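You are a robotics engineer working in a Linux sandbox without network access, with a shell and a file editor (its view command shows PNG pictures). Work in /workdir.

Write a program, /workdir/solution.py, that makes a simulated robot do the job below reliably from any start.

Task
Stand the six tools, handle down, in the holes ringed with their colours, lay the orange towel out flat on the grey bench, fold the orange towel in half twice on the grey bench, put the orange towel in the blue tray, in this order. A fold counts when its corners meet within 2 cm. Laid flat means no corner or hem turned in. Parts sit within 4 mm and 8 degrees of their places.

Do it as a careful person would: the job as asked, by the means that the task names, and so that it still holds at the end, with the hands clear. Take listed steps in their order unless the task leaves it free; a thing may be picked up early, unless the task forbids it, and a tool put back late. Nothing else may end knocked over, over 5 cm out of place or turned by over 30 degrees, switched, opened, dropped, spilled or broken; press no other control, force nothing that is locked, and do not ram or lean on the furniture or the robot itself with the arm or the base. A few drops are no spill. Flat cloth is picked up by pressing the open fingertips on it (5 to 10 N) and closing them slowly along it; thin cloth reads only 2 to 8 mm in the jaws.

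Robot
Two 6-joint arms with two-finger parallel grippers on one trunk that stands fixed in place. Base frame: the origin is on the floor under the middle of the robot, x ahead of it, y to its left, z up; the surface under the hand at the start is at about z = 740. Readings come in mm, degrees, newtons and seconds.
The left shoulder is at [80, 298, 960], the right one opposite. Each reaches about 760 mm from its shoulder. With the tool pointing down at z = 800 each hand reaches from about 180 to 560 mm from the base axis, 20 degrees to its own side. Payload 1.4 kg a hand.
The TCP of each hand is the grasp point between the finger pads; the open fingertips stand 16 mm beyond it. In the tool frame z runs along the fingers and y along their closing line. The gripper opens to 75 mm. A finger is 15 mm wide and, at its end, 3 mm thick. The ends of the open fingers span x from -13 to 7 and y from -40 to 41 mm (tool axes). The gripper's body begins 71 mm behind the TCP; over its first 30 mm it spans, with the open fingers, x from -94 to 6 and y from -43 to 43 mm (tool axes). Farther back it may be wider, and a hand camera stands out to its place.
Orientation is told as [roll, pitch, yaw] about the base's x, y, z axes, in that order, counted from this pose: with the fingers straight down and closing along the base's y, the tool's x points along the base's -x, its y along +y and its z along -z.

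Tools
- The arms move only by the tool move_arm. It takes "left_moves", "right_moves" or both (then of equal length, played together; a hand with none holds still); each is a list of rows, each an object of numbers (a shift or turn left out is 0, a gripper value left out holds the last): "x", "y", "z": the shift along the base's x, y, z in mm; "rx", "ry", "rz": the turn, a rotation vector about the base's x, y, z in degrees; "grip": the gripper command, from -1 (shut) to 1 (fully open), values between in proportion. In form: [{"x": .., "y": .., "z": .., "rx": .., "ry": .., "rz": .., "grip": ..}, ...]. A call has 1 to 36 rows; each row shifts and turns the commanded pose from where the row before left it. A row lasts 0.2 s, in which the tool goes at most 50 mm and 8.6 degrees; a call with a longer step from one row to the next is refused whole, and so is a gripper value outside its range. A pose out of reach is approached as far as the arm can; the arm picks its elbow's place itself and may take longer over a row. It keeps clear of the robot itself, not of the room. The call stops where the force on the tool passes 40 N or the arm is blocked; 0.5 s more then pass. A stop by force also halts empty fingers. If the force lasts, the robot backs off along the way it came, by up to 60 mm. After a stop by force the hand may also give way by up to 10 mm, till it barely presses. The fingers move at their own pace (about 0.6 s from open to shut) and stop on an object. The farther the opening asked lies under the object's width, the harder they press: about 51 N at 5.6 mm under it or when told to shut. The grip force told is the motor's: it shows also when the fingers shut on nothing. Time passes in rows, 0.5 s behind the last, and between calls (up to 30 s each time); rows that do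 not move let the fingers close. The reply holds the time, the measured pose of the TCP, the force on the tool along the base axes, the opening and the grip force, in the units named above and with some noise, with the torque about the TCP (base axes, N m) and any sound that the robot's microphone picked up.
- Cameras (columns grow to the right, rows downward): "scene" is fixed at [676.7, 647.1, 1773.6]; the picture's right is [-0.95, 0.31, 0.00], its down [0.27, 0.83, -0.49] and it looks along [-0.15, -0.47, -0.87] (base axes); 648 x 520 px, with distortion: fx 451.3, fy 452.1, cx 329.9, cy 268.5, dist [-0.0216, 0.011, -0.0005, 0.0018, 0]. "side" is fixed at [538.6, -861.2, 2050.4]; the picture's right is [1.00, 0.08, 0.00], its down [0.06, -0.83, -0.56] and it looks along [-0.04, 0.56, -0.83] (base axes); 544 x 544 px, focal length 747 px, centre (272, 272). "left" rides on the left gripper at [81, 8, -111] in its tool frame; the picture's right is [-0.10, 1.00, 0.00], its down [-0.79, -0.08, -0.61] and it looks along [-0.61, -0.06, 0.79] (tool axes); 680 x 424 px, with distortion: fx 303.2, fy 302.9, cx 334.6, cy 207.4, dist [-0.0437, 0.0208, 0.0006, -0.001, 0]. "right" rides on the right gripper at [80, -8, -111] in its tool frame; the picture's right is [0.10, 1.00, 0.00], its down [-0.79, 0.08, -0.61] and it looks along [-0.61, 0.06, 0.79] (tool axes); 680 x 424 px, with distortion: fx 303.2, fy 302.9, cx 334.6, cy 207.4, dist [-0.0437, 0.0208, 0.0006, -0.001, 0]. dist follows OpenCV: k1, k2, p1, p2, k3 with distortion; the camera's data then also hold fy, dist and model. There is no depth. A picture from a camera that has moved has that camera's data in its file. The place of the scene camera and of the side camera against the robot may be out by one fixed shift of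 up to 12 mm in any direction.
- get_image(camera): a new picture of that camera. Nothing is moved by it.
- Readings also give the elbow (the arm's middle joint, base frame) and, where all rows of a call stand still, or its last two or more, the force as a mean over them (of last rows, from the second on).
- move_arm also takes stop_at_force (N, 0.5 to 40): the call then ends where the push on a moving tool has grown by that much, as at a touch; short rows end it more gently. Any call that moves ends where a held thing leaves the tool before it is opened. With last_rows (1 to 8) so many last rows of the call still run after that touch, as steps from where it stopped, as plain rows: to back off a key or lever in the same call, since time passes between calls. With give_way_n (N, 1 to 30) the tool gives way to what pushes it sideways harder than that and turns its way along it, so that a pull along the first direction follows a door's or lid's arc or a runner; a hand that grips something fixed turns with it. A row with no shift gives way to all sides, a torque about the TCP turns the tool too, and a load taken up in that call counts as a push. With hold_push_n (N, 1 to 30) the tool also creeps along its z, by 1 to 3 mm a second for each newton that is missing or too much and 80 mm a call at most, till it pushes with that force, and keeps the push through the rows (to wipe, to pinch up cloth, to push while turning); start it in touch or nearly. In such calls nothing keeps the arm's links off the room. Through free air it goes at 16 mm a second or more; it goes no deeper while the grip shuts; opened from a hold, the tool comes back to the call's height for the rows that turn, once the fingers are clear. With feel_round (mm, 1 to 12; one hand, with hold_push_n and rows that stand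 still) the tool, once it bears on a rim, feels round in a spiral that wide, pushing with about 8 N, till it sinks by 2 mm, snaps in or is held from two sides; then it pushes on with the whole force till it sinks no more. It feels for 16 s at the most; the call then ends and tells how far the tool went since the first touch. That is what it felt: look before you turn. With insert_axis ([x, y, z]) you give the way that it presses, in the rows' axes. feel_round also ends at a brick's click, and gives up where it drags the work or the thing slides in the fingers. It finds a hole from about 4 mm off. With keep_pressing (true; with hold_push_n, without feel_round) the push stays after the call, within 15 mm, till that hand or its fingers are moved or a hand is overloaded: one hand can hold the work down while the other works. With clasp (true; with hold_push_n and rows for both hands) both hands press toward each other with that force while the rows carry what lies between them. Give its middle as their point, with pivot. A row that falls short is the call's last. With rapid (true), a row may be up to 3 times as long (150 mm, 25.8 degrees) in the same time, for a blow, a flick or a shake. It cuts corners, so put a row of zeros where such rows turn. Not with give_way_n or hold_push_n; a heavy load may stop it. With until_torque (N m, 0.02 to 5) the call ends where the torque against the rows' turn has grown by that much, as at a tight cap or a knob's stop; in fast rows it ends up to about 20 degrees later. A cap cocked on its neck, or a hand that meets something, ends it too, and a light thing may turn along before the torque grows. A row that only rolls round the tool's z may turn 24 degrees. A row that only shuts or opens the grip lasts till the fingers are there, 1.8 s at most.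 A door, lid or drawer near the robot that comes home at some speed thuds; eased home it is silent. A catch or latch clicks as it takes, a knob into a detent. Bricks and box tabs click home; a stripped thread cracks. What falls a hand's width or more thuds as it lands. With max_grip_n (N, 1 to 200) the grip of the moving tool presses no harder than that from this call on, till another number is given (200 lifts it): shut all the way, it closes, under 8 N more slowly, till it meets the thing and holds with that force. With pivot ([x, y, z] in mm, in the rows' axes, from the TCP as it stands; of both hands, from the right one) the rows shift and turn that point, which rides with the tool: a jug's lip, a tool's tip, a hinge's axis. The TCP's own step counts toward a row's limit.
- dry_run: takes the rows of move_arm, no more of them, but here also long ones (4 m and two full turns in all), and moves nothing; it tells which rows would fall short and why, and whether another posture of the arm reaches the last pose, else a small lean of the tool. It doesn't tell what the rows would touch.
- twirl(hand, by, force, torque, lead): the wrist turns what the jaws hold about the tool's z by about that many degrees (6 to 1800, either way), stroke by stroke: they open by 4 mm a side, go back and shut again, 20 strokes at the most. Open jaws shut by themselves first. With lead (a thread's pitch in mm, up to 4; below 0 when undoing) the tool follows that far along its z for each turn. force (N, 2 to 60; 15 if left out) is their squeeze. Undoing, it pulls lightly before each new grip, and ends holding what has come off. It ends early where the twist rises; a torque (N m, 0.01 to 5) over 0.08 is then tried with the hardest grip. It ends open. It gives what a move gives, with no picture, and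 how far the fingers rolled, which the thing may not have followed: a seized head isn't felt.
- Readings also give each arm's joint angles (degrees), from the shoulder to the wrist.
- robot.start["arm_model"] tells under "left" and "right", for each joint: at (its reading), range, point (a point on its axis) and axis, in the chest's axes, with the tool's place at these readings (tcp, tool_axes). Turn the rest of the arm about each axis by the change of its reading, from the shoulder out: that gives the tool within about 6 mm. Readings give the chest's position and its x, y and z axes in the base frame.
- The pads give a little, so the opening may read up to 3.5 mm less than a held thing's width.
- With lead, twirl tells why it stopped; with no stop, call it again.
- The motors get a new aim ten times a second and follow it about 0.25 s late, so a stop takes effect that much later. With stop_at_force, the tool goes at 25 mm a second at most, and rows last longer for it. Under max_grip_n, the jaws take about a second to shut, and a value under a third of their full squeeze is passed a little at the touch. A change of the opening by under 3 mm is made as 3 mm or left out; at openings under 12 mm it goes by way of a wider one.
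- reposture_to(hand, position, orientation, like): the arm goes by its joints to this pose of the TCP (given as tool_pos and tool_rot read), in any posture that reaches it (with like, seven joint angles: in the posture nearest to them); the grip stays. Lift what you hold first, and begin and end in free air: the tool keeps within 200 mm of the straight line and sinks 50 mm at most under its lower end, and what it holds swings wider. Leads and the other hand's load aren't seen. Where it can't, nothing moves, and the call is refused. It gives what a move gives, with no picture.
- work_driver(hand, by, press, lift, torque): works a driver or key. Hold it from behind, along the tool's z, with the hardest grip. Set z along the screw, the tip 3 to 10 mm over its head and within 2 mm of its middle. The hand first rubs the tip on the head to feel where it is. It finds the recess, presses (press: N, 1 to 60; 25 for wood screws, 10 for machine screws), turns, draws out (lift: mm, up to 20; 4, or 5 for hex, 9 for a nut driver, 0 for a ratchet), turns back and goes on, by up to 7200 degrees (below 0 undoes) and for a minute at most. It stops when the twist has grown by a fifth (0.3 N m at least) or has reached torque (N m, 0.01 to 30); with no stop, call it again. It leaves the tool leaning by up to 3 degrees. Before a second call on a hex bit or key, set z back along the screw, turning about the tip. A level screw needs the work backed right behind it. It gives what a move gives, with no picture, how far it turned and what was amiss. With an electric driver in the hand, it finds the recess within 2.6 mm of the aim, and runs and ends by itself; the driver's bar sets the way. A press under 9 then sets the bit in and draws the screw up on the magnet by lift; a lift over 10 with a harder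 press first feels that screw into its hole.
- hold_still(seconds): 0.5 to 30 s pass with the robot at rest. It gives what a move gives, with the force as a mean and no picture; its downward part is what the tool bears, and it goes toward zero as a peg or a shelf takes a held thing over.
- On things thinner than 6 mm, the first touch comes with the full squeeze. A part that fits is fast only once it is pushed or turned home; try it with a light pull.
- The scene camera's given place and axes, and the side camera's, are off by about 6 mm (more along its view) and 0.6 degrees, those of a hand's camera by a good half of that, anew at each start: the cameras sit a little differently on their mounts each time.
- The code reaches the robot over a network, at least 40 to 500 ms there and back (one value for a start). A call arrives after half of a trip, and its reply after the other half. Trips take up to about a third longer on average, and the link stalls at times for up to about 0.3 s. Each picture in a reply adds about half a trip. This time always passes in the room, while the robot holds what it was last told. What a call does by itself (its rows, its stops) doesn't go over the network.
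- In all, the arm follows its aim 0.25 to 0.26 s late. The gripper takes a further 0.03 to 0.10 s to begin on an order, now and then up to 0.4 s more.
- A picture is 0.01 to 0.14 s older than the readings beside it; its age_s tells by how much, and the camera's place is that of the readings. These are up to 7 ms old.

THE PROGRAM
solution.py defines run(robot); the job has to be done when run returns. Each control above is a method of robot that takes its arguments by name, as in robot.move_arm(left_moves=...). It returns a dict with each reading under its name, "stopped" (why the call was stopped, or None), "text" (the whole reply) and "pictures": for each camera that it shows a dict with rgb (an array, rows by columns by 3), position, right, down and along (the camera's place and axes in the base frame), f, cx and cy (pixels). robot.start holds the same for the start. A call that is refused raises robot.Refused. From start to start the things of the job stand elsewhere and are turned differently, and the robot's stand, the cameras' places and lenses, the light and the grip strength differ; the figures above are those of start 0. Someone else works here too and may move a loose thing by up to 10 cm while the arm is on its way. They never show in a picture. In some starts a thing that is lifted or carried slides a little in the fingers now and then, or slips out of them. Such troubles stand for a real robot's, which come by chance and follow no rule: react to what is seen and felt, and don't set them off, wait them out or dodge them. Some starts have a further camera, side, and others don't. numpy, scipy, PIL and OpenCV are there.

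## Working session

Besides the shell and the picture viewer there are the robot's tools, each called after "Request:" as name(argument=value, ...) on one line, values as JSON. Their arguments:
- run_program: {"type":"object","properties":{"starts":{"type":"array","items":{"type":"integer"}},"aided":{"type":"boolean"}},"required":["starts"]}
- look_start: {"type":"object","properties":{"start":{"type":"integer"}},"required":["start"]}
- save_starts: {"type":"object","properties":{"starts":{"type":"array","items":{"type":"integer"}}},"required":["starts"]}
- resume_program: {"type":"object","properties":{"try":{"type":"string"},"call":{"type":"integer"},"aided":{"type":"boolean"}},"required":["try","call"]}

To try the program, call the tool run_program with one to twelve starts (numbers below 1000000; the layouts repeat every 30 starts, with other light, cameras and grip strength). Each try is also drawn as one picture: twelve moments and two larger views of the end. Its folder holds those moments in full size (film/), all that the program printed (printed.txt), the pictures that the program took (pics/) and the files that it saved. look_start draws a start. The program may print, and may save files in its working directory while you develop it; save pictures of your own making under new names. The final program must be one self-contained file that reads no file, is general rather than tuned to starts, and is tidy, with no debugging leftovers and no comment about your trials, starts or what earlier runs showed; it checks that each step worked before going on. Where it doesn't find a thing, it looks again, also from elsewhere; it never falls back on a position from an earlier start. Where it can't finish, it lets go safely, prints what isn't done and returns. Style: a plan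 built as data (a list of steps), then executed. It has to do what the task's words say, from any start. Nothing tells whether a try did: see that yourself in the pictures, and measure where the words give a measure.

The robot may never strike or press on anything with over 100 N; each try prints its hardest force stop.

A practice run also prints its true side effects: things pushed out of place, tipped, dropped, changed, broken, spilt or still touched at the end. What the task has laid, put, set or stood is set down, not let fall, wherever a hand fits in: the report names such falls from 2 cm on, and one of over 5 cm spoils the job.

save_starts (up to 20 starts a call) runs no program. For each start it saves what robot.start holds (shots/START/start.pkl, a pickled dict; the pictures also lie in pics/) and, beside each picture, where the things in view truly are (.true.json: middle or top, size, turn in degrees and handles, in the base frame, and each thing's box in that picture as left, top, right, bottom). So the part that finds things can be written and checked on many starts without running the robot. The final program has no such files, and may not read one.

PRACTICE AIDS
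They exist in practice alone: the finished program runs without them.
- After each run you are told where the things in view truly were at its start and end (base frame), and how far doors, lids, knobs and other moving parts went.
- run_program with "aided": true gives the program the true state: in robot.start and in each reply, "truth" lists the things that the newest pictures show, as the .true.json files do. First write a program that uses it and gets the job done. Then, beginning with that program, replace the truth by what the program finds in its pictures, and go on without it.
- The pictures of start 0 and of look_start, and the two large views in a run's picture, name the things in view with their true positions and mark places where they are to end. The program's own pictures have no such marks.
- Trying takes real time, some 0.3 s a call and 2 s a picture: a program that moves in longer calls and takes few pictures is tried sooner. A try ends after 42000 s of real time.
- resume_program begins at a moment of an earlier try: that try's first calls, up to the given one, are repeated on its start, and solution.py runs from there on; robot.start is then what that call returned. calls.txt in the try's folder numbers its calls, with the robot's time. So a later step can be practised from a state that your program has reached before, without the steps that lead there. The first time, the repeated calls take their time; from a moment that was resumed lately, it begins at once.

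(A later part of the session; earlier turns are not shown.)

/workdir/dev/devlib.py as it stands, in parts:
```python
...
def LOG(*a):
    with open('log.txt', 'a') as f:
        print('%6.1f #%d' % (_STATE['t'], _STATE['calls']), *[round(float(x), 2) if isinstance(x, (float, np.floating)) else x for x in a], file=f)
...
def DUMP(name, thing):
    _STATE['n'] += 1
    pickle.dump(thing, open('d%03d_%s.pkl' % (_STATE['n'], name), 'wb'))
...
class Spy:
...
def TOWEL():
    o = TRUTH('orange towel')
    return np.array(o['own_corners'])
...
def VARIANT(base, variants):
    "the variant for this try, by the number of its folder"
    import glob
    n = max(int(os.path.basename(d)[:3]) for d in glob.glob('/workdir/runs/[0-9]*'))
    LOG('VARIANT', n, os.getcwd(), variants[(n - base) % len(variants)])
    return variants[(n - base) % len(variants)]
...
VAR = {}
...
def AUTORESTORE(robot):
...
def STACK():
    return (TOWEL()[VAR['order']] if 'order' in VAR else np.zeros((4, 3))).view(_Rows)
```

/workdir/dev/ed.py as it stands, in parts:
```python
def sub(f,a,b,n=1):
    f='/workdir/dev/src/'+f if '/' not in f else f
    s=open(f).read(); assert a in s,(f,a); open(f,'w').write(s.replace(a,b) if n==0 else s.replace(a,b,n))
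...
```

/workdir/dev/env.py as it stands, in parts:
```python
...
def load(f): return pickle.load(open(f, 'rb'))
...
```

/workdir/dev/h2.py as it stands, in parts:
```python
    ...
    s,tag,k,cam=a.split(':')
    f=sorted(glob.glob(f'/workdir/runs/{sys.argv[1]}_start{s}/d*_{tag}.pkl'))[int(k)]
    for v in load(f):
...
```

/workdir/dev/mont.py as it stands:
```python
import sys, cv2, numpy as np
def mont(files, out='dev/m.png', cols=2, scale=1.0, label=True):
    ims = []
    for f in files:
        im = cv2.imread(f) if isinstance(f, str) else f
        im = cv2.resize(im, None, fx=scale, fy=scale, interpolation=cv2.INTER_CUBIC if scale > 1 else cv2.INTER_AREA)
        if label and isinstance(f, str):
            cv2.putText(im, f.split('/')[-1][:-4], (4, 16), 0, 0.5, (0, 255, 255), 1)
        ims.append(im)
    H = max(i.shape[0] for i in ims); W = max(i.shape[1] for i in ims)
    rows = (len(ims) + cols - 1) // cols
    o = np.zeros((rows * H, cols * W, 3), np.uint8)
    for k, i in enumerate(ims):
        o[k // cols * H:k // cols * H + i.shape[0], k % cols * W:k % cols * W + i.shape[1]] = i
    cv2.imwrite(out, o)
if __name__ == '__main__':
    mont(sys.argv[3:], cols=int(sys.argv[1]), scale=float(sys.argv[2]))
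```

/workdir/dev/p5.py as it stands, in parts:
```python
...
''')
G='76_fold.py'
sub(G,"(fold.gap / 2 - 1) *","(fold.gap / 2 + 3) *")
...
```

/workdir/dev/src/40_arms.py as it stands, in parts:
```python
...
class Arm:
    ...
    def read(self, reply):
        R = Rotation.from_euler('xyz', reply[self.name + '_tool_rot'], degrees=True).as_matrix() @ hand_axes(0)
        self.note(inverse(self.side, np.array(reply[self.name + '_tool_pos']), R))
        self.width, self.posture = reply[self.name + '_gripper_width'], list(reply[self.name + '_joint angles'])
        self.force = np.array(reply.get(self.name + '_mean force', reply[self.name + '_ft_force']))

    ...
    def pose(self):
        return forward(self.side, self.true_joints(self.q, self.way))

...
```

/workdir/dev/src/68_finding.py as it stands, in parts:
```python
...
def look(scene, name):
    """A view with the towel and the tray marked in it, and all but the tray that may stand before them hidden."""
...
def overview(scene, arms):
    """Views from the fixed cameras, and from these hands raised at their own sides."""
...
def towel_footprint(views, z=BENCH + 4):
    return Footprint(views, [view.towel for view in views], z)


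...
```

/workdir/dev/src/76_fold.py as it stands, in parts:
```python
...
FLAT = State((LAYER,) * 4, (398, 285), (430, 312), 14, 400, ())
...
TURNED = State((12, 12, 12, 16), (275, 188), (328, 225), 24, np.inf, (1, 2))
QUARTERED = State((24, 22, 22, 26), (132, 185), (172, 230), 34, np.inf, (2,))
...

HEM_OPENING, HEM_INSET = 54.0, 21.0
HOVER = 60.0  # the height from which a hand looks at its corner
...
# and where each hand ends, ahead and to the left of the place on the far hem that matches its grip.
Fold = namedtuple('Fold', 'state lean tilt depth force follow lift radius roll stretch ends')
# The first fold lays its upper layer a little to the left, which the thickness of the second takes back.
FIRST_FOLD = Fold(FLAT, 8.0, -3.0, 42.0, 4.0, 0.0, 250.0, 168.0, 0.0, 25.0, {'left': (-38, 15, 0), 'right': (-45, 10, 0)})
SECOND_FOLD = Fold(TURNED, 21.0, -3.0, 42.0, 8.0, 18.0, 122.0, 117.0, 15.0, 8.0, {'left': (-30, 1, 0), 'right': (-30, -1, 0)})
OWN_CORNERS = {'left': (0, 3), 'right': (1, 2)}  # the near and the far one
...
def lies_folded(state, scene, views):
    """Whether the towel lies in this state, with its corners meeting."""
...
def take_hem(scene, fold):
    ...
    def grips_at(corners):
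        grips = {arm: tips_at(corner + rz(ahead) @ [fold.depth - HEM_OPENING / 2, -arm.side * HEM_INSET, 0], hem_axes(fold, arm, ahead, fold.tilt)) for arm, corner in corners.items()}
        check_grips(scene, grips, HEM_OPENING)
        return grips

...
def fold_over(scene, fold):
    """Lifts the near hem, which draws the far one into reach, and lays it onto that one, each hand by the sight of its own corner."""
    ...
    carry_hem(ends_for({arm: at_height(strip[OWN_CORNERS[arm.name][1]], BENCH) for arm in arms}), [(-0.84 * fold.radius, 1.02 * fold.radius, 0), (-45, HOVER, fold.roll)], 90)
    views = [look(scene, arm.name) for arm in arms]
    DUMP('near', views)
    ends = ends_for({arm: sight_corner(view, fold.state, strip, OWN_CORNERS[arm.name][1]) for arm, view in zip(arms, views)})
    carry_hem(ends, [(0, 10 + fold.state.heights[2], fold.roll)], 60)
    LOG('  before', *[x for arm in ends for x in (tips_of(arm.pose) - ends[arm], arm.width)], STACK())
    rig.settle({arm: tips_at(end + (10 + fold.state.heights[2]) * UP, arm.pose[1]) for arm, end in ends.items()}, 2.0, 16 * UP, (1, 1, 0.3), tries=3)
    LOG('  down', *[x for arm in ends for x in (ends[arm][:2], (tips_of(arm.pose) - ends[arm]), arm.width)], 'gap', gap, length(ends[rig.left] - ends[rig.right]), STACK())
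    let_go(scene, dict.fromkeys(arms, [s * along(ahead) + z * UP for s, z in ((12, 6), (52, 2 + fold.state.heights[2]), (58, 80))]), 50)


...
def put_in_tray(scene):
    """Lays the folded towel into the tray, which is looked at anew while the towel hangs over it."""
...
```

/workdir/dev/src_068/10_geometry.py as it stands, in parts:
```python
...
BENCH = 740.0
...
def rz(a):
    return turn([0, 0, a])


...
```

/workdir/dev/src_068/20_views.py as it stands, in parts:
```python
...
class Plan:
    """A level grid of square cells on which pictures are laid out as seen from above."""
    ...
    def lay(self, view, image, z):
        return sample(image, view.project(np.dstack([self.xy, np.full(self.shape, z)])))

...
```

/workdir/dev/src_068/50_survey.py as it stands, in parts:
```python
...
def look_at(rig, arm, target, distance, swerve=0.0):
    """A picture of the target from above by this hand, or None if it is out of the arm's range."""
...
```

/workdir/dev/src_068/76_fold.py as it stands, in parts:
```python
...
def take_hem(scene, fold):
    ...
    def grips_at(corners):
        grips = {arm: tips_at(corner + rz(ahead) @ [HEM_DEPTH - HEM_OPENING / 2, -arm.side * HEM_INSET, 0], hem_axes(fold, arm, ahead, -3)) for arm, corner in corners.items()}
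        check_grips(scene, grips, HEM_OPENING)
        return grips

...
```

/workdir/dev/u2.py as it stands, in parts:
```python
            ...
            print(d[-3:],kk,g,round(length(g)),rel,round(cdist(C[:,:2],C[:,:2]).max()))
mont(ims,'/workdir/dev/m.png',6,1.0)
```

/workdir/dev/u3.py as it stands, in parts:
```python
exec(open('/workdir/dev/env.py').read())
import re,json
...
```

```bash
cd /workdir; for r in 074 075 076 077 078; do grep -hE "VARIANT|BEFORE|held|down|END|low|shut" runs/${r}_*/log.txt | cut -c1-260; done
```

```text
 374.1 #198 VARIANT 74 /workdir/runs/074_start107 {'follow': 27, 'depth': 40, 'ends': {'left': (-32, 1, 0), 'right': (-32, -1, 0)}}
 374.1 #198 BEFORE | [[537.0,-150.0,743.0],[544.0,-148.0,748.0],[243.0,-118.0,743.0],[255.0,-120.0,750.0]]
 384.7 #205   low [ 0.2 -0.7  4.1] [-1.1 -0.7  4.5] [1.7 0.2 3.7] [-0.3 -0.9  7.9]
 388.2 #206   shut [-6.4 -4.2  3.3] [-4.2  1.1 13.4] 4.7 [-6.5  6.2  3.5] [-5.  -1.7 16.5] 6.5 | [[540,-149,748],[277,-113,763],[276,-116,747],[533,-151,743]] 0.46
 388.2 #206   held [ 34.1 -25.9   3.3] 4.7 [32.8 26.4  3.5] 6.5 | [[533.0,-151.0,743.0],[540.0,-149.0,748.0],[276.0,-116.0,747.0],[277.0,-113.0,763.0]]
 402.7 #216   down [447.4  23.7] [-0.3 -1.2 21.5] 4.0 [ 421.  -115.8] [ 0.4  1.7 22. ] 4.3 gap 133.98 141.99 | [[457.0,-150.0,743.0],[463.0,-149.0,748.0],[422.0,-143.0,766.0],[427.0,-138.0,780.0]]
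 407.4 #219 END A2 B2 B1 [[6, 2], [42, 2], [-22, 5]] [ 3  7  6 21] max 64.07
 374.1 #198 VARIANT 75 /workdir/runs/075_start107 {'follow': 35, 'depth': 42, 'ends': {'left': (-34, 1, 0), 'right': (-34, -1, 0)}}
 374.1 #198 BEFORE | [[537.0,-150.0,743.0],[544.0,-148.0,748.0],[243.0,-118.0,743.0],[255.0,-120.0,750.0]]
 383.5 #204   low [ 1.2 -0.4  3.7] [-0.6  0.1  4. ] [1.8 0.5 4.1] [-1.2 -0.5  6.1]
 386.9 #205   shut [-12.1  -1.7   2.9] [-4.8  1.3 13.7] 9.7 [-11.2   7.    3.3] [-5.7 -1.1 16. ] 7.6 | [[543,-149,748],[283,-113,764],[281,-115,749],[536,-150,743]] 0.47
 386.9 #205   held [ 38.2 -24.1   2.9] 9.7 [38.1 26.6  3.3] 7.6 | [[536.0,-150.0,743.0],[543.0,-149.0,748.0],[281.0,-115.0,749.0],[283.0,-113.0,764.0]]
 401.8 #215   down [438.5  30.4] [ 1.9 -2.3 23.7] 9.4 [ 426.7 -112.5] [ 1.5  1.7 23. ] 4.3 gap 135.33 143.33 | [[468.0,-145.0,743.0],[476.0,-142.0,746.0],[430.0,-140.0,770.0],[435.0,-136.0,782.0]]
 406.1 #218 END A2 B2 B1 [[8, 2], [13, 4], [-24, 5]] [ 3  7 38 26] max 37.01
 374.1 #198 VARIANT 76 /workdir/runs/076_start107 {'follow': 27, 'depth': 42, 'force': 14, 'ends': {'left': (-32, 1, 0), 'right': (-32, -1, 0)}}
 374.1 #198 BEFORE | [[537.0,-150.0,743.0],[544.0,-148.0,748.0],[243.0,-118.0,743.0],[255.0,-120.0,750.0]]
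 384.7 #205   low [0.5 1.1 3.4] [-1.3  1.4  7.1] [2.2 0.4 3.3] [-2.1  0.   7.1]
 388.8 #206   shut [-6.8  0.8  2.1] [-3.7  1.8 20. ] 9.4 [-5.6  3.9  2.8] [-4.6 -1.8 22.4] 8.3 | [[542,-148,748],[281,-114,764],[278,-118,748],[535,-150,743]] 0.46
 388.8 #206   held [ 35.2 -21.    2.1] 9.4 [36.  24.3  2.8] 8.3 | [[535.0,-150.0,743.0],[542.0,-148.0,748.0],[278.0,-118.0,748.0],[281.0,-114.0,764.0]]
 403.9 #216   down [441.7  51.4] [-0.2 -2.6 23.2] 6.1 [427.4 -97. ] [ 0.8  2.7 23.6] 4.3 gap 141.1 149.11 | [[461.0,-129.0,743.0],[468.0,-127.0,747.0],[431.0,-123.0,771.0],[437.0,-119.0,785.0]]
 408.4 #219 END A2 B2 B1 [[7, 1], [3, 0], [-13, 6]] [ 3  7 19 25] max 20.62
 374.1 #198 VARIANT 77 /workdir/runs/077_start107 {'follow': 27, 'depth': 42, 'tilt': -12, 'ends': {'left': (-32, 1, 0), 'right': (-32, -1, 0)}}
 374.1 #198 BEFORE | [[537.0,-150.0,743.0],[544.0,-148.0,748.0],[243.0,-118.0,743.0],[255.0,-120.0,750.0]]
 383.6 #204   low [-0.3  1.9  5.9] [-1.7  1.2 11. ] [-0.9 -2.4  5.9] [-2.8 -3.3 18.2]
 387.0 #205   shut [-12.8  -5.8   2.7] [-5.8  1.4 15.1] 6.1 [-5.1  8.3  2.8] [-5.5 -1.8 17.6] 6.8 | [[526,-151,748],[275,-111,765],[278,-102,750],[516,-152,743]] 0.45
 387.0 #205   held [ 30.  -28.2   2.7] 6.1 [36.  28.6  2.8] 6.8 | [[516.0,-152.0,743.0],[526.0,-151.0,748.0],[278.0,-102.0,750.0],[275.0,-111.0,765.0]]
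 402.2 #215   down [447.2  39.4] [ 1.1 -2.5 24.9] 4.3 [435.2 -98. ] [ 1.6  1.5 22.2] 4.3 gap 129.95 137.95 | [[462.0,-136.0,743.0],[472.0,-135.0,747.0],[441.0,-114.0,771.0],[445.0,-123.0,786.0]]
 406.6 #218 END A2 B2 B1 [[10, 1], [12, 6], [-10, 11]] [ 3  7 19 25] max 22.56
 374.1 #198 VARIANT 78 /workdir/runs/078_start107 {'follow': 27, 'depth': 50, 'ends': {'left': (-38, 1, 0), 'right': (-38, -1, 0)}}
 374.1 #198 BEFORE | [[537.0,-150.0,743.0],[544.0,-148.0,748.0],[243.0,-118.0,743.0],[255.0,-120.0,750.0]]
 384.7 #205   low [1.1 0.  3.8] [-0.9  1.3  4.9] [1.3 0.8 3.6] [-0.8  0.1  6.7]
 388.2 #206   shut [-7.5 -3.1  3.2] [-4.5  1.8 13.8] 10.4 [-8.1  4.9  2.9] [-5.6 -1.6 16.2] 7.2 | [[541,-149,748],[285,-117,779],[281,-116,746],[534,-150,743]] 0.46
 388.2 #206   held [ 42.9 -25.    3.2] 10.4 [41.4 25.   2.9] 7.2 | [[534.0,-150.0,743.0],[541.0,-149.0,748.0],[281.0,-116.0,746.0],[285.0,-117.0,779.0]]
 403.2 #216   down [425.8  32.8] [ 0.7 -1.8 23.4] 7.6 [ 419.6 -111.8] [-0.7  0.4 23.2] 6.8 gap 136.72 144.75 | [[460.0,-148.0,743.0],[468.0,-146.0,747.0],[417.0,-138.0,769.0],[429.0,-140.0,799.0]]
 407.8 #219 END A2 B2 B1 [[8, 2], [11, 5], [-2, 5]] [ 3  7 21 25] max 13.0
```

```bash
cd /workdir/dev; cat > /tmp/e.py <<'E'
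from ed import *
sub('76_fold.py',"'state lean tilt depth force follow lift radius roll stretch ends')","'state lean opening depth force follow lift radius roll stretch ends release')")
sub('76_fold.py',"Fold(FLAT, 8.0, -3.0, 42.0,","Fold(FLAT, 8.0, 54.0, 42.0,")
sub('76_fold.py',"'right': (-45, 10, 0)})","'right': (-45, 10, 0)}, ((12, 6), (52, 8), (58, 80)))")
sub('76_fold.py',"Fold(TURNED, 21.0, -3.0, 42.0, 8.0, 18.0, 122.0, 117.0, 15.0, 8.0, {'left': (-30, 1, 0), 'right': (-30, -1, 0)})","Fold(TURNED, 21.0, 60.0, 51.0, 8.0, 27.0, 116.0, 111.0, 15.0, 8.0, {'left': (-37, 1, 0), 'right': (-37, -1, 0)}, ((12, 6), (52, 14), (58, 80)))")
sub('76_fold.py',"ahead, fold.tilt)","ahead, -3)")
sub('76_fold.py',"HEM_OPENING, HEM_INSET = 54.0, 21.0","HEM_INSET = 21.0")
sub('76_fold.py',"HEM_OPENING","fold.opening",0)
sub('76_fold.py',"for s, z in ((12, 6), (52, 2 + fold.state.heights[2]), (58, 80))]","for s, z in fold.release]")
E
PYTHONPATH=. python3 /tmp/e.py; cat > t12.py <<'E'
def run(robot):
    robot = Spy(robot)
    scene, = AUTORESTORE(robot); rig = scene.rig
    c = TOWEL(); o = c[:, 0].argsort(); B, A = o[:2], o[2:]
    A = A[c[A, 2].argsort()]; B = B[c[B, 0].argsort()]
    VAR['order'] = [A[0], A[1], B[0], B[1]]
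    v = VARIANT(79, VARIANTS); LOG('BEFORE', STACK())
    fold_over(scene, SECOND_FOLD._replace(**v))
    views = overview(scene, [rig.right]); DUMP('after', views)
    def show(tag, yaw):
        c = np.asarray(STACK()); LOG(tag, 'A2 B2 B1', ((c[[1, 3, 2]] - c[0]) @ rz(yaw))[:, :2].round().astype(int).tolist(), (c[[0, 1, 3, 2], 2] - 740).astype(int), 'max', cdist(c[:, :2], c[:, :2]).max())
    LOG('END ok', lies_folded(QUARTERED, scene, views)); show('END', 0)
    put_in_tray(scene)
    look_at(rig, rig.right, scene.tray.pose[0], 330); DUMP('intray', [look(scene, 'right')])
    show('END tray', scene.tray.yaw - 90)
E_ = lambda s: {'left': (-s, 1, 0), 'right': (-s, -1, 0)}
PIN = ((22, 0), (26, 14), (62, 14), (66, 80))
VARIANTS = [dict(release=PIN),
            dict(opening=64, depth=56, follow=29, ends=E_(42)),
            dict(opening=64, depth=56, follow=29, ends=E_(42), release=PIN),
            dict(opening=54, depth=45, ends=E_(32), release=PIN),
            ]
E
cd ..; dev/build.sh dev/t12.py
```

```text
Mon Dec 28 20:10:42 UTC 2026
```

Request:
resume_program(try="068_start107", call=198, aided=true)

```text
start 107: the program ran to its end; ended at 454 s after 40 calls; force stops 0; side effects: none; picture: runs/079_start107/film.png
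truly, at the start (base frame, mm): tool stand middle [497.0, 247.0, 772.0], turned -92.0 degrees; red mop brush middle [212.0, 259.0, 770.0], turned -2.0 degrees; blue ball stylus middle [255.0, 260.0, 770.0], turned -2.0 degrees; yellow sponge stick middle [298.0, 257.0, 770.0], turned -2.0 degrees; green rubber shaper middle [341.0, 259.0, 770.0], turned -2.0 degrees; purple liner brush middle [384.0, 254.0, 770.0], turned -2.0 degrees; black hole punch middle [427.0, 252.0, 770.0], turned -2.0 degrees; orange towel middle [459.0, -77.0, 762.0], its own corners [[385.0, -31.0, 743.0], [453.0, -139.0, 745.0], [578.0, -175.0, 747.0], [444.0, -16.0, 764.0]], 30% lying open; grey bench top [480.0, -85.0, 740.0], turned -90.0 degrees; blue tray top [383.0, -399.0, 744.0], turned -102.0 degrees; tool board middle [361.0, 252.0, 754.0], turned -92.0 degrees
truly, at the end (base frame, mm): tool stand middle [497.0, 247.0, 772.0], turned -92.0 degrees; red mop brush middle [212.0, 259.0, 770.0], turned -2.0 degrees; blue ball stylus middle [255.0, 260.0, 770.0], turned -2.0 degrees; yellow sponge stick middle [298.0, 257.0, 770.0], turned -3.0 degrees; green rubber shaper middle [341.0, 259.0, 770.0], turned -2.0 degrees; purple liner brush middle [384.0, 254.0, 770.0], turned -2.0 degrees; black hole punch middle [427.0, 252.0, 770.0], turned -2.0 degrees; orange towel middle [390.0, -384.0, 756.0], its own corners [[286.0, -442.0, 751.0], [289.0, -451.0, 767.0], [291.0, -432.0, 777.0], [287.0, -431.0, 747.0]], 27% lying open; grey bench top [480.0, -85.0, 740.0], turned -90.0 degrees; blue tray top [383.0, -399.0, 744.0], turned -102.0 degrees; blue tray middle [383.0, -399.0, 755.0], turned -102.0 degrees; tool board middle [361.0, 252.0, 754.0], turned -92.0 degrees
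```

Request:
resume_program(try="068_start107", call=198, aided=true)

```text
start 107: the program ran to its end; ended at 453 s after 41 calls; force stops 0; side effects: none; picture: runs/080_start107/film.png
truly, at the start (base frame, mm): tool stand middle [497.0, 247.0, 772.0], turned -92.0 degrees; red mop brush middle [212.0, 259.0, 770.0], turned -2.0 degrees; blue ball stylus middle [255.0, 260.0, 770.0], turned -2.0 degrees; yellow sponge stick middle [298.0, 257.0, 770.0], turned -2.0 degrees; green rubber shaper middle [341.0, 259.0, 770.0], turned -2.0 degrees; purple liner brush middle [384.0, 254.0, 770.0], turned -2.0 degrees; black hole punch middle [427.0, 252.0, 770.0], turned -2.0 degrees; orange towel middle [459.0, -77.0, 762.0], its own corners [[385.0, -31.0, 743.0], [453.0, -139.0, 745.0], [578.0, -175.0, 747.0], [444.0, -16.0, 764.0]], 30% lying open; grey bench top [480.0, -85.0, 740.0], turned -90.0 degrees; blue tray top [383.0, -399.0, 744.0], turned -102.0 degrees; tool board middle [361.0, 252.0, 754.0], turned -92.0 degrees
truly, at the end (base frame, mm): tool stand middle [497.0, 247.0, 772.0], turned -92.0 degrees; red mop brush middle [212.0, 259.0, 770.0], turned -2.0 degrees; blue ball stylus middle [255.0, 260.0, 770.0], turned -2.0 degrees; yellow sponge stick middle [298.0, 257.0, 770.0], turned -3.0 degrees; green rubber shaper middle [341.0, 259.0, 770.0], turned -2.0 degrees; purple liner brush middle [384.0, 254.0, 770.0], turned -2.0 degrees; black hole punch middle [427.0, 252.0, 770.0], turned -2.0 degrees; orange towel middle [387.0, -378.0, 755.0], its own corners [[284.0, -438.0, 752.0], [290.0, -448.0, 769.0], [290.0, -428.0, 777.0], [286.0, -431.0, 747.0]], 27% lying open; grey bench top [480.0, -85.0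, 740.0], turned -90.0 degrees; blue tray top [383.0, -399.0, 744.0], turned -102.0 degrees; blue tray middle [383.0, -399.0, 755.0], turned -102.0 degrees; tool board middle [361.0, 252.0, 754.0], turned -92.0 degrees
```

Request:
resume_program(try="068_start107", call=198, aided=true)

```text
start 107: the program ran to its end; ended at 452 s after 40 calls; force stops 0; side effects: none; picture: runs/081_start107/film.png
truly, at the start (base frame, mm): tool stand middle [497.0, 247.0, 772.0], turned -92.0 degrees; red mop brush middle [212.0, 259.0, 770.0], turned -2.0 degrees; blue ball stylus middle [255.0, 260.0, 770.0], turned -2.0 degrees; yellow sponge stick middle [298.0, 257.0, 770.0], turned -2.0 degrees; green rubber shaper middle [341.0, 259.0, 770.0], turned -2.0 degrees; purple liner brush middle [384.0, 254.0, 770.0], turned -2.0 degrees; black hole punch middle [427.0, 252.0, 770.0], turned -2.0 degrees; orange towel middle [459.0, -77.0, 762.0], its own corners [[385.0, -31.0, 743.0], [453.0, -139.0, 745.0], [578.0, -175.0, 747.0], [444.0, -16.0, 764.0]], 30% lying open; grey bench top [480.0, -85.0, 740.0], turned -90.0 degrees; blue tray top [383.0, -399.0, 744.0], turned -102.0 degrees; tool board middle [361.0, 252.0, 754.0], turned -92.0 degrees
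truly, at the end (base frame, mm): tool stand middle [497.0, 247.0, 772.0], turned -92.0 degrees; red mop brush middle [212.0, 259.0, 770.0], turned -2.0 degrees; blue ball stylus middle [255.0, 260.0, 770.0], turned -2.0 degrees; yellow sponge stick middle [298.0, 257.0, 770.0], turned -3.0 degrees; green rubber shaper middle [341.0, 259.0, 770.0], turned -2.0 degrees; purple liner brush middle [384.0, 254.0, 770.0], turned -2.0 degrees; black hole punch middle [427.0, 252.0, 770.0], turned -2.0 degrees; orange towel middle [382.0, -373.0, 757.0], its own corners [[288.0, -444.0, 750.0], [297.0, -452.0, 767.0], [294.0, -438.0, 773.0], [289.0, -433.0, 747.0]], 26% lying open; grey bench top [480.0, -85.0, 740.0], turned -90.0 degrees; blue tray top [383.0, -399.0, 744.0], turned -102.0 degrees; blue tray middle [383.0, -399.0, 755.0], turned -102.0 degrees; tool board middle [361.0, 252.0, 754.0], turned -92.0 degrees
```

Request:
resume_program(try="068_start107", call=198, aided=true)

```text
start 107: the program ran to its end; ended at 455 s after 42 calls; force stops 0; side effects: none; picture: runs/082_start107/film.png
truly, at the start (base frame, mm): tool stand middle [497.0, 247.0, 772.0], turned -92.0 degrees; red mop brush middle [212.0, 259.0, 770.0], turned -2.0 degrees; blue ball stylus middle [255.0, 260.0, 770.0], turned -2.0 degrees; yellow sponge stick middle [298.0, 257.0, 770.0], turned -2.0 degrees; green rubber shaper middle [341.0, 259.0, 770.0], turned -2.0 degrees; purple liner brush middle [384.0, 254.0, 770.0], turned -2.0 degrees; black hole punch middle [427.0, 252.0, 770.0], turned -2.0 degrees; orange towel middle [459.0, -77.0, 762.0], its own corners [[385.0, -31.0, 743.0], [453.0, -139.0, 745.0], [578.0, -175.0, 747.0], [444.0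, -16.0, 764.0]], 30% lying open; grey bench top [480.0, -85.0, 740.0], turned -90.0 degrees; blue tray top [383.0, -399.0, 744.0], turned -102.0 degrees; tool board middle [361.0, 252.0, 754.0], turned -92.0 degrees
truly, at the end (base frame, mm): tool stand middle [497.0, 247.0, 772.0], turned -92.0 degrees; red mop brush middle [212.0, 259.0, 770.0], turned -2.0 degrees; blue ball stylus middle [255.0, 260.0, 770.0], turned -2.0 degrees; yellow sponge stick middle [298.0, 257.0, 770.0], turned -3.0 degrees; green rubber shaper middle [341.0, 259.0, 770.0], turned -2.0 degrees; purple liner brush middle [384.0, 254.0, 770.0], turned -2.0 degrees; black hole punch middle [427.0, 252.0, 770.0], turned -2.0 degrees; orange towel middle [384.0, -374.0, 756.0], its own corners [[285.0, -446.0, 749.0], [289.0, -449.0, 764.0], [288.0, -431.0, 773.0], [289.0, -433.0, 747.0]], 27% lying open; grey bench top [480.0, -85.0, 740.0], turned -90.0 degrees; blue tray top [383.0, -399.0, 744.0], turned -102.0 degrees; blue tray middle [383.0, -399.0, 755.0], turned -102.0 degrees; tool board middle [361.0, 252.0, 754.0], turned -92.0 degrees
```

```bash
cd /workdir; for r in 079 080 081 082; do grep -hE "VARIANT|held|down|END|HELD|HUNG|GAPS| IN " runs/${r}_*/log.txt | cut -c14-260; done
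```

```text
ARIANT 79 /workdir/runs/079_start107 {'release': ((22, 0), (26, 14), (62, 14), (66, 80))}
 held [ 42.1 -24.5   3.4] 10.4 [43.1 28.   2.9] 7.2 | [[531.0,-151.0,743.0],[539.0,-150.0,748.0],[284.0,-113.0,748.0],[285.0,-112.0,780.0]]
 down [433.6  37.3] [ 0.7 -0.5 21.9] 7.2 [ 429.1 -104.5] [-0.7  0.2 23.3] 6.8 gap 133.94 141.95 | [[475.0,-140.0,743.0],[483.0,-138.0,747.0],[427.0,-132.0,770.0],[438.0,-131.0,801.0]]
 GAPS [18.6] | [[476.0,-138.0,743.0],[484.0,-136.0,747.0],[470.0,-133.0,767.0],[487.0,-133.0,762.0]]
ND ok True
ND A2 B2 B1 [[8, 2], [11, 5], [-6, 5]] [ 3  7 22 27] max 17.0
 HELD 8.3 [35.6  3.7  3.7] [[-13.0, 9.0, 4.0], [-17.0, 1.0, 11.0], [-19.0, 3.0, 24.0], [-23.0, -8.0, 25.0]]
 HUNG 8.3 [[-7.0, 8.0, 2.0], [-9.0, 1.0, 11.0], [-7.0, 7.0, 24.0], [-11.0, -3.0, 29.0]]
 IN 8.3 [190.5   2.5 269.4] [[184.0, 5.0, 274.0], [182.0, -4.0, 281.0], [183.0, -5.0, 295.0], [179.0, -13.0, 297.0]]
 IN 7.9 [ 3.2  0.3 14.5] [[-2.0, 3.0, 17.0], [-5.0, -5.0, 25.0], [-6.0, -7.0, 38.0], [-9.0, -15.0, 39.0]]
ND tray A2 B2 B1 [[11, 1], [19, 6], [0, 4]] [ 7 11 27 37] max 20.1
ARIANT 80 /workdir/runs/080_start107 {'opening': 64, 'depth': 56, 'follow': 29, 'ends': {'left': (-42, 1, 0), 'right': (-42, -1, 0)}}
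 held [ 44.8 -24.8   4.2] 10.8 [43.9 25.4  3. ] 7.9 | [[532.0,-150.0,743.0],[539.0,-149.0,747.0],[282.0,-114.0,749.0],[287.0,-104.0,781.0]]
 down [430.2  32.9] [-0.8 -0.9 21.8] 9.0 [ 412.6 -110.4] [ 0.7  1.1 23.5] 6.5 gap 136.37 144.37 | [[460.0,-147.0,743.0],[463.0,-147.0,748.0],[411.0,-135.0,771.0],[424.0,-123.0,802.0]]
ND ok False
ND A2 B2 B1 [[4, 0], [11, 5], [-7, 3]] [ 3  8 20 25] max 18.11
 HELD 8.3 [36.8  4.8  3.7] [[-13.0, 8.0, 4.0], [-16.0, 5.0, 10.0], [-20.0, 7.0, 24.0], [-23.0, -4.0, 24.0]]
 HUNG 7.9 [[-7.0, 7.0, 1.0], [-9.0, 6.0, 8.0], [-9.0, 11.0, 21.0], [-12.0, 1.0, 26.0]]
 IN 7.9 [190.4   1.7 267. ] [[183.0, 4.0, 271.0], [182.0, -1.0, 278.0], [183.0, -2.0, 292.0], [179.0, -10.0, 295.0]]
 IN 7.9 [ 5.2  0.7 13. ] [[-0.0, 4.0, 16.0], [-2.0, -1.0, 23.0], [-4.0, -2.0, 36.0], [-8.0, -10.0, 38.0]]
ND tray A2 B2 B1 [[7, -1], [16, 7], [-4, 3]] [ 7 12 29 37] max 20.0
ARIANT 81 /workdir/runs/081_start107 {'opening': 64, 'depth': 56, 'follow': 29, 'ends': {'left': (-42, 1, 0), 'right': (-42, -1, 0)}, 'release': ((22, 0), (26, 14), (62, 14), (66, 80))}
 held [ 45.1 -24.5   5.1] 10.4 [44.2 26.8  2.9] 7.6 | [[531.0,-150.0,743.0],[539.0,-149.0,748.0],[283.0,-115.0,747.0],[286.0,-114.0,780.0]]
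 down [419.2  42.1] [ 0.5 -0.8 20.7] 7.9 [ 419.6 -101.1] [ 0.1  1.5 23.5] 6.8 gap 135.19 143.2 | [[467.0,-137.0,743.0],[475.0,-134.0,747.0],[418.0,-128.0,769.0],[429.0,-126.0,801.0]]
 GAPS [16.6] | [[468.0,-135.0,743.0],[476.0,-132.0,747.0],[461.0,-130.0,766.0],[478.0,-129.0,761.0]]
ND ok True
ND A2 B2 B1 [[8, 3], [10, 6], [-7, 5]] [ 3  7 21 26] max 17.03
 HELD 8.6 [36.8  4.1  4. ] [[-14.0, 7.0, 6.0], [-17.0, -1.0, 12.0], [-18.0, -1.0, 24.0], [-23.0, -8.0, 23.0]]
 HUNG 8.6 [[-8.0, 5.0, 5.0], [-9.0, -1.0, 13.0], [-6.0, 2.0, 24.0], [-11.0, -5.0, 27.0]]
 IN 8.6 [190.    1.9 268.3] [[182.0, 1.0, 275.0], [181.0, -7.0, 281.0], [184.0, -13.0, 292.0], [179.0, -14.0, 294.0]]
 IN 8.6 [ 4.2  2.3 12.8] [[-3.0, 2.0, 18.0], [-4.0, -6.0, 24.0], [-3.0, -12.0, 35.0], [-9.0, -13.0, 37.0]]
ND tray A2 B2 B1 [[11, 1], [17, 12], [4, 6]] [ 7 10 27 33] max 20.62
ARIANT 82 /workdir/runs/082_start107 {'opening': 54, 'depth': 45, 'ends': {'left': (-32, 1, 0), 'right': (-32, -1, 0)}, 'release': ((22, 0), (26, 14), (62, 14), (66, 80))}
 held [ 38.6 -24.4   2.8] 9.4 [36.1 24.9  3.7] 6.8 | [[535.0,-150.0,743.0],[543.0,-148.0,748.0],[278.0,-116.0,747.0],[278.0,-115.0,764.0]]
 down [453.6  41.4] [-1.6 -1.  21.6] 6.1 [ 435.9 -102.7] [ 0.6  0.5 23. ] 4.0 gap 137.16 145.17 | [[470.0,-137.0,743.0],[477.0,-136.0,747.0],[439.0,-130.0,767.0],[444.0,-129.0,785.0]]
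ND ok False
ND A2 B2 B1 [[8, 1], [5, 2], [-17, 5]] [ 3  7 18 23] max 25.32
 HELD 9.0 [37.2  2.9  4.2] [[-14.0, 4.0, 3.0], [-16.0, -4.0, 8.0], [-20.0, 7.0, 25.0], [-23.0, -4.0, 26.0]]
 HUNG 8.3 [[-8.0, 3.0, 2.0], [-9.0, -3.0, 9.0], [-8.0, 11.0, 23.0], [-12.0, 2.0, 24.0]]
 IN 7.9 [191.6   1.1 267.8] [[185.0, -1.0, 271.0], [183.0, -8.0, 277.0], [184.0, -2.0, 294.0], [180.0, -9.0, 293.0]]
 IN 7.9 [ 5.   2.3 12.7] [[-0.0, 2.0, 15.0], [-2.0, -7.0, 21.0], [-5.0, -0.0, 38.0], [-8.0, -8.0, 36.0]]
ND tray A2 B2 B1 [[14, -1], [16, 3], [-2, -1]] [ 7  9 24 33] max 18.03
```

```bash
cd /workdir; for r in 079 080 081 082; do grep -hE "slab" runs/${r}_*/log.txt | cut -c14-200; done; grep -h -B4 "DONE fold the towel in half again" runs/068_*/log.txt | grep slab | cut -c14-170; cat > dev/u4.py <<'E'
exec(open('/workdir/dev/env.py').read())
ims=[]
for r in sys.argv[1:]:
    d=glob.glob(f'/workdir/runs/{r}_start*')[0]
    for tag in ('after','intray'):
        v=load(sorted(glob.glob(d+f'/d*_{tag}.pkl'))[-1])[0]
        c=towel_footprint([v]).cells.mean(0); plan=Plan(c-140,c+140,1.0)
        im=plan.lay(v,v.rgb[...,::-1].copy(),BENCH+22); m=plan.lay(v,v.towel.astype(np.float32),BENCH+22)>.5
        im=np.ascontiguousarray(np.clip(im*(200/np.percentile(im[m][:,2],80)),0,255).astype(np.uint8)[::-1,::-1])
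        cv2.putText(im,r,(2,14),0,0.5,(0,255,255),1); ims.append(im)
mont(ims,'/workdir/dev/m.png',4,1.0)
E
python3 dev/u4.py 079 080 081 082
```

```text
 slab [[335, 55], [330, -130], [485, -132], [477, 52]] [156. 187. 142. 185.] 0.95 lack [1.1 1.  4.4 0.9] creased 5280.0 | [[484,-136,747],[487,-133,762],[470,-133,767],[476,-138,743]] 0.2
 slab [[337, 59], [316, -123], [470, -140], [481, 43]] [155. 184. 145. 185.] 0.94 lack [1.3 0.1 6.4 0.4] creased 5020.0 | [[464,-147,748],[471,-142,760],[453,-144,765],[460,-147,743]] 0.2
 slab [[322, 57], [321, -131], [475, -130], [469, 55]] [154. 188. 147. 185.] 0.97 lack [3.2 0.9 2.8 1.8] creased 4844.0 | [[476,-132,747],[478,-129,761],[461,-130,766],[468,-135,743]] 0.2
 slab [[356, 72], [323, -109], [472, -132], [497, 46]] [151. 184. 144. 180.] 0.94 lack [0.6 1.1 0.4 0.3] creased 5020.0 | [[478,-136,747],[475,-135,758],[453,-132,763],[470,-137,743]] 0.2
 slab [[374, 157], [332, -45], [480, -74], [520, 131]] [151. 207. 149. 210.] 0.88 lack [1.8 1.  2.2 4.9] creased 0.0 | [[475,-72,748],[469,-70,764],[461,-64,
 slab [[363, 86], [310, -115], [478, -142], [507, 65]] [170. 209. 146. 210.] 0.84 lack [ 8.3  1.4  3.2 15.4] creased 0.0 | [[462,-144,748],[486,-145,750],[44
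 slab [[360, 33], [320, -173], [480, -188], [504, 20]] [161. 210. 144. 211.] 0.86 lack [3.6 9.8 0.8 4.5] creased 0.0 | [[489,-168,750],[493,-169,756],[478,-1
 slab [[382, 59], [354, -149], [507, -167], [534, 48]] [154. 211. 152. 217.] 0.87 lack [ 7.8  1.6  3.3 10.1] creased 0.0 | [[508,-157,749],[511,-158,756],[49
 slab [[346, 86], [323, -119], [479, -136], [497, 72]] [157. 208. 152. 210.] 0.88 lack [9.  4.4 0.9 5.6] creased 0.0 | [[468,-142,746],[473,-146,758],[462,-1
 slab [[391, 131], [351, -68], [500, -98], [532, 105]] [153. 204. 144. 207.] 0.87 lack [10.5  2.7  2.8  1.8] creased 0.0 | [[501,-98,747],[482,-91,761],[488,
 slab [[345, 81], [324, -123], [482, -133], [489, 76]] [158. 206. 144. 210.] 0.9 lack [3.  1.8 0.4 1.7] creased 0.0 | [[489,-133,751],[489,-136,758],[470,-11
 slab [[351, 29], [361, -178], [511, -170], [497, 40]] [150. 208. 147. 211.] 0.85 lack [7.5 4.2 1.3 5.8] creased 0.0 | [[511,-166,749],[525,-164,757],[508,-1
```

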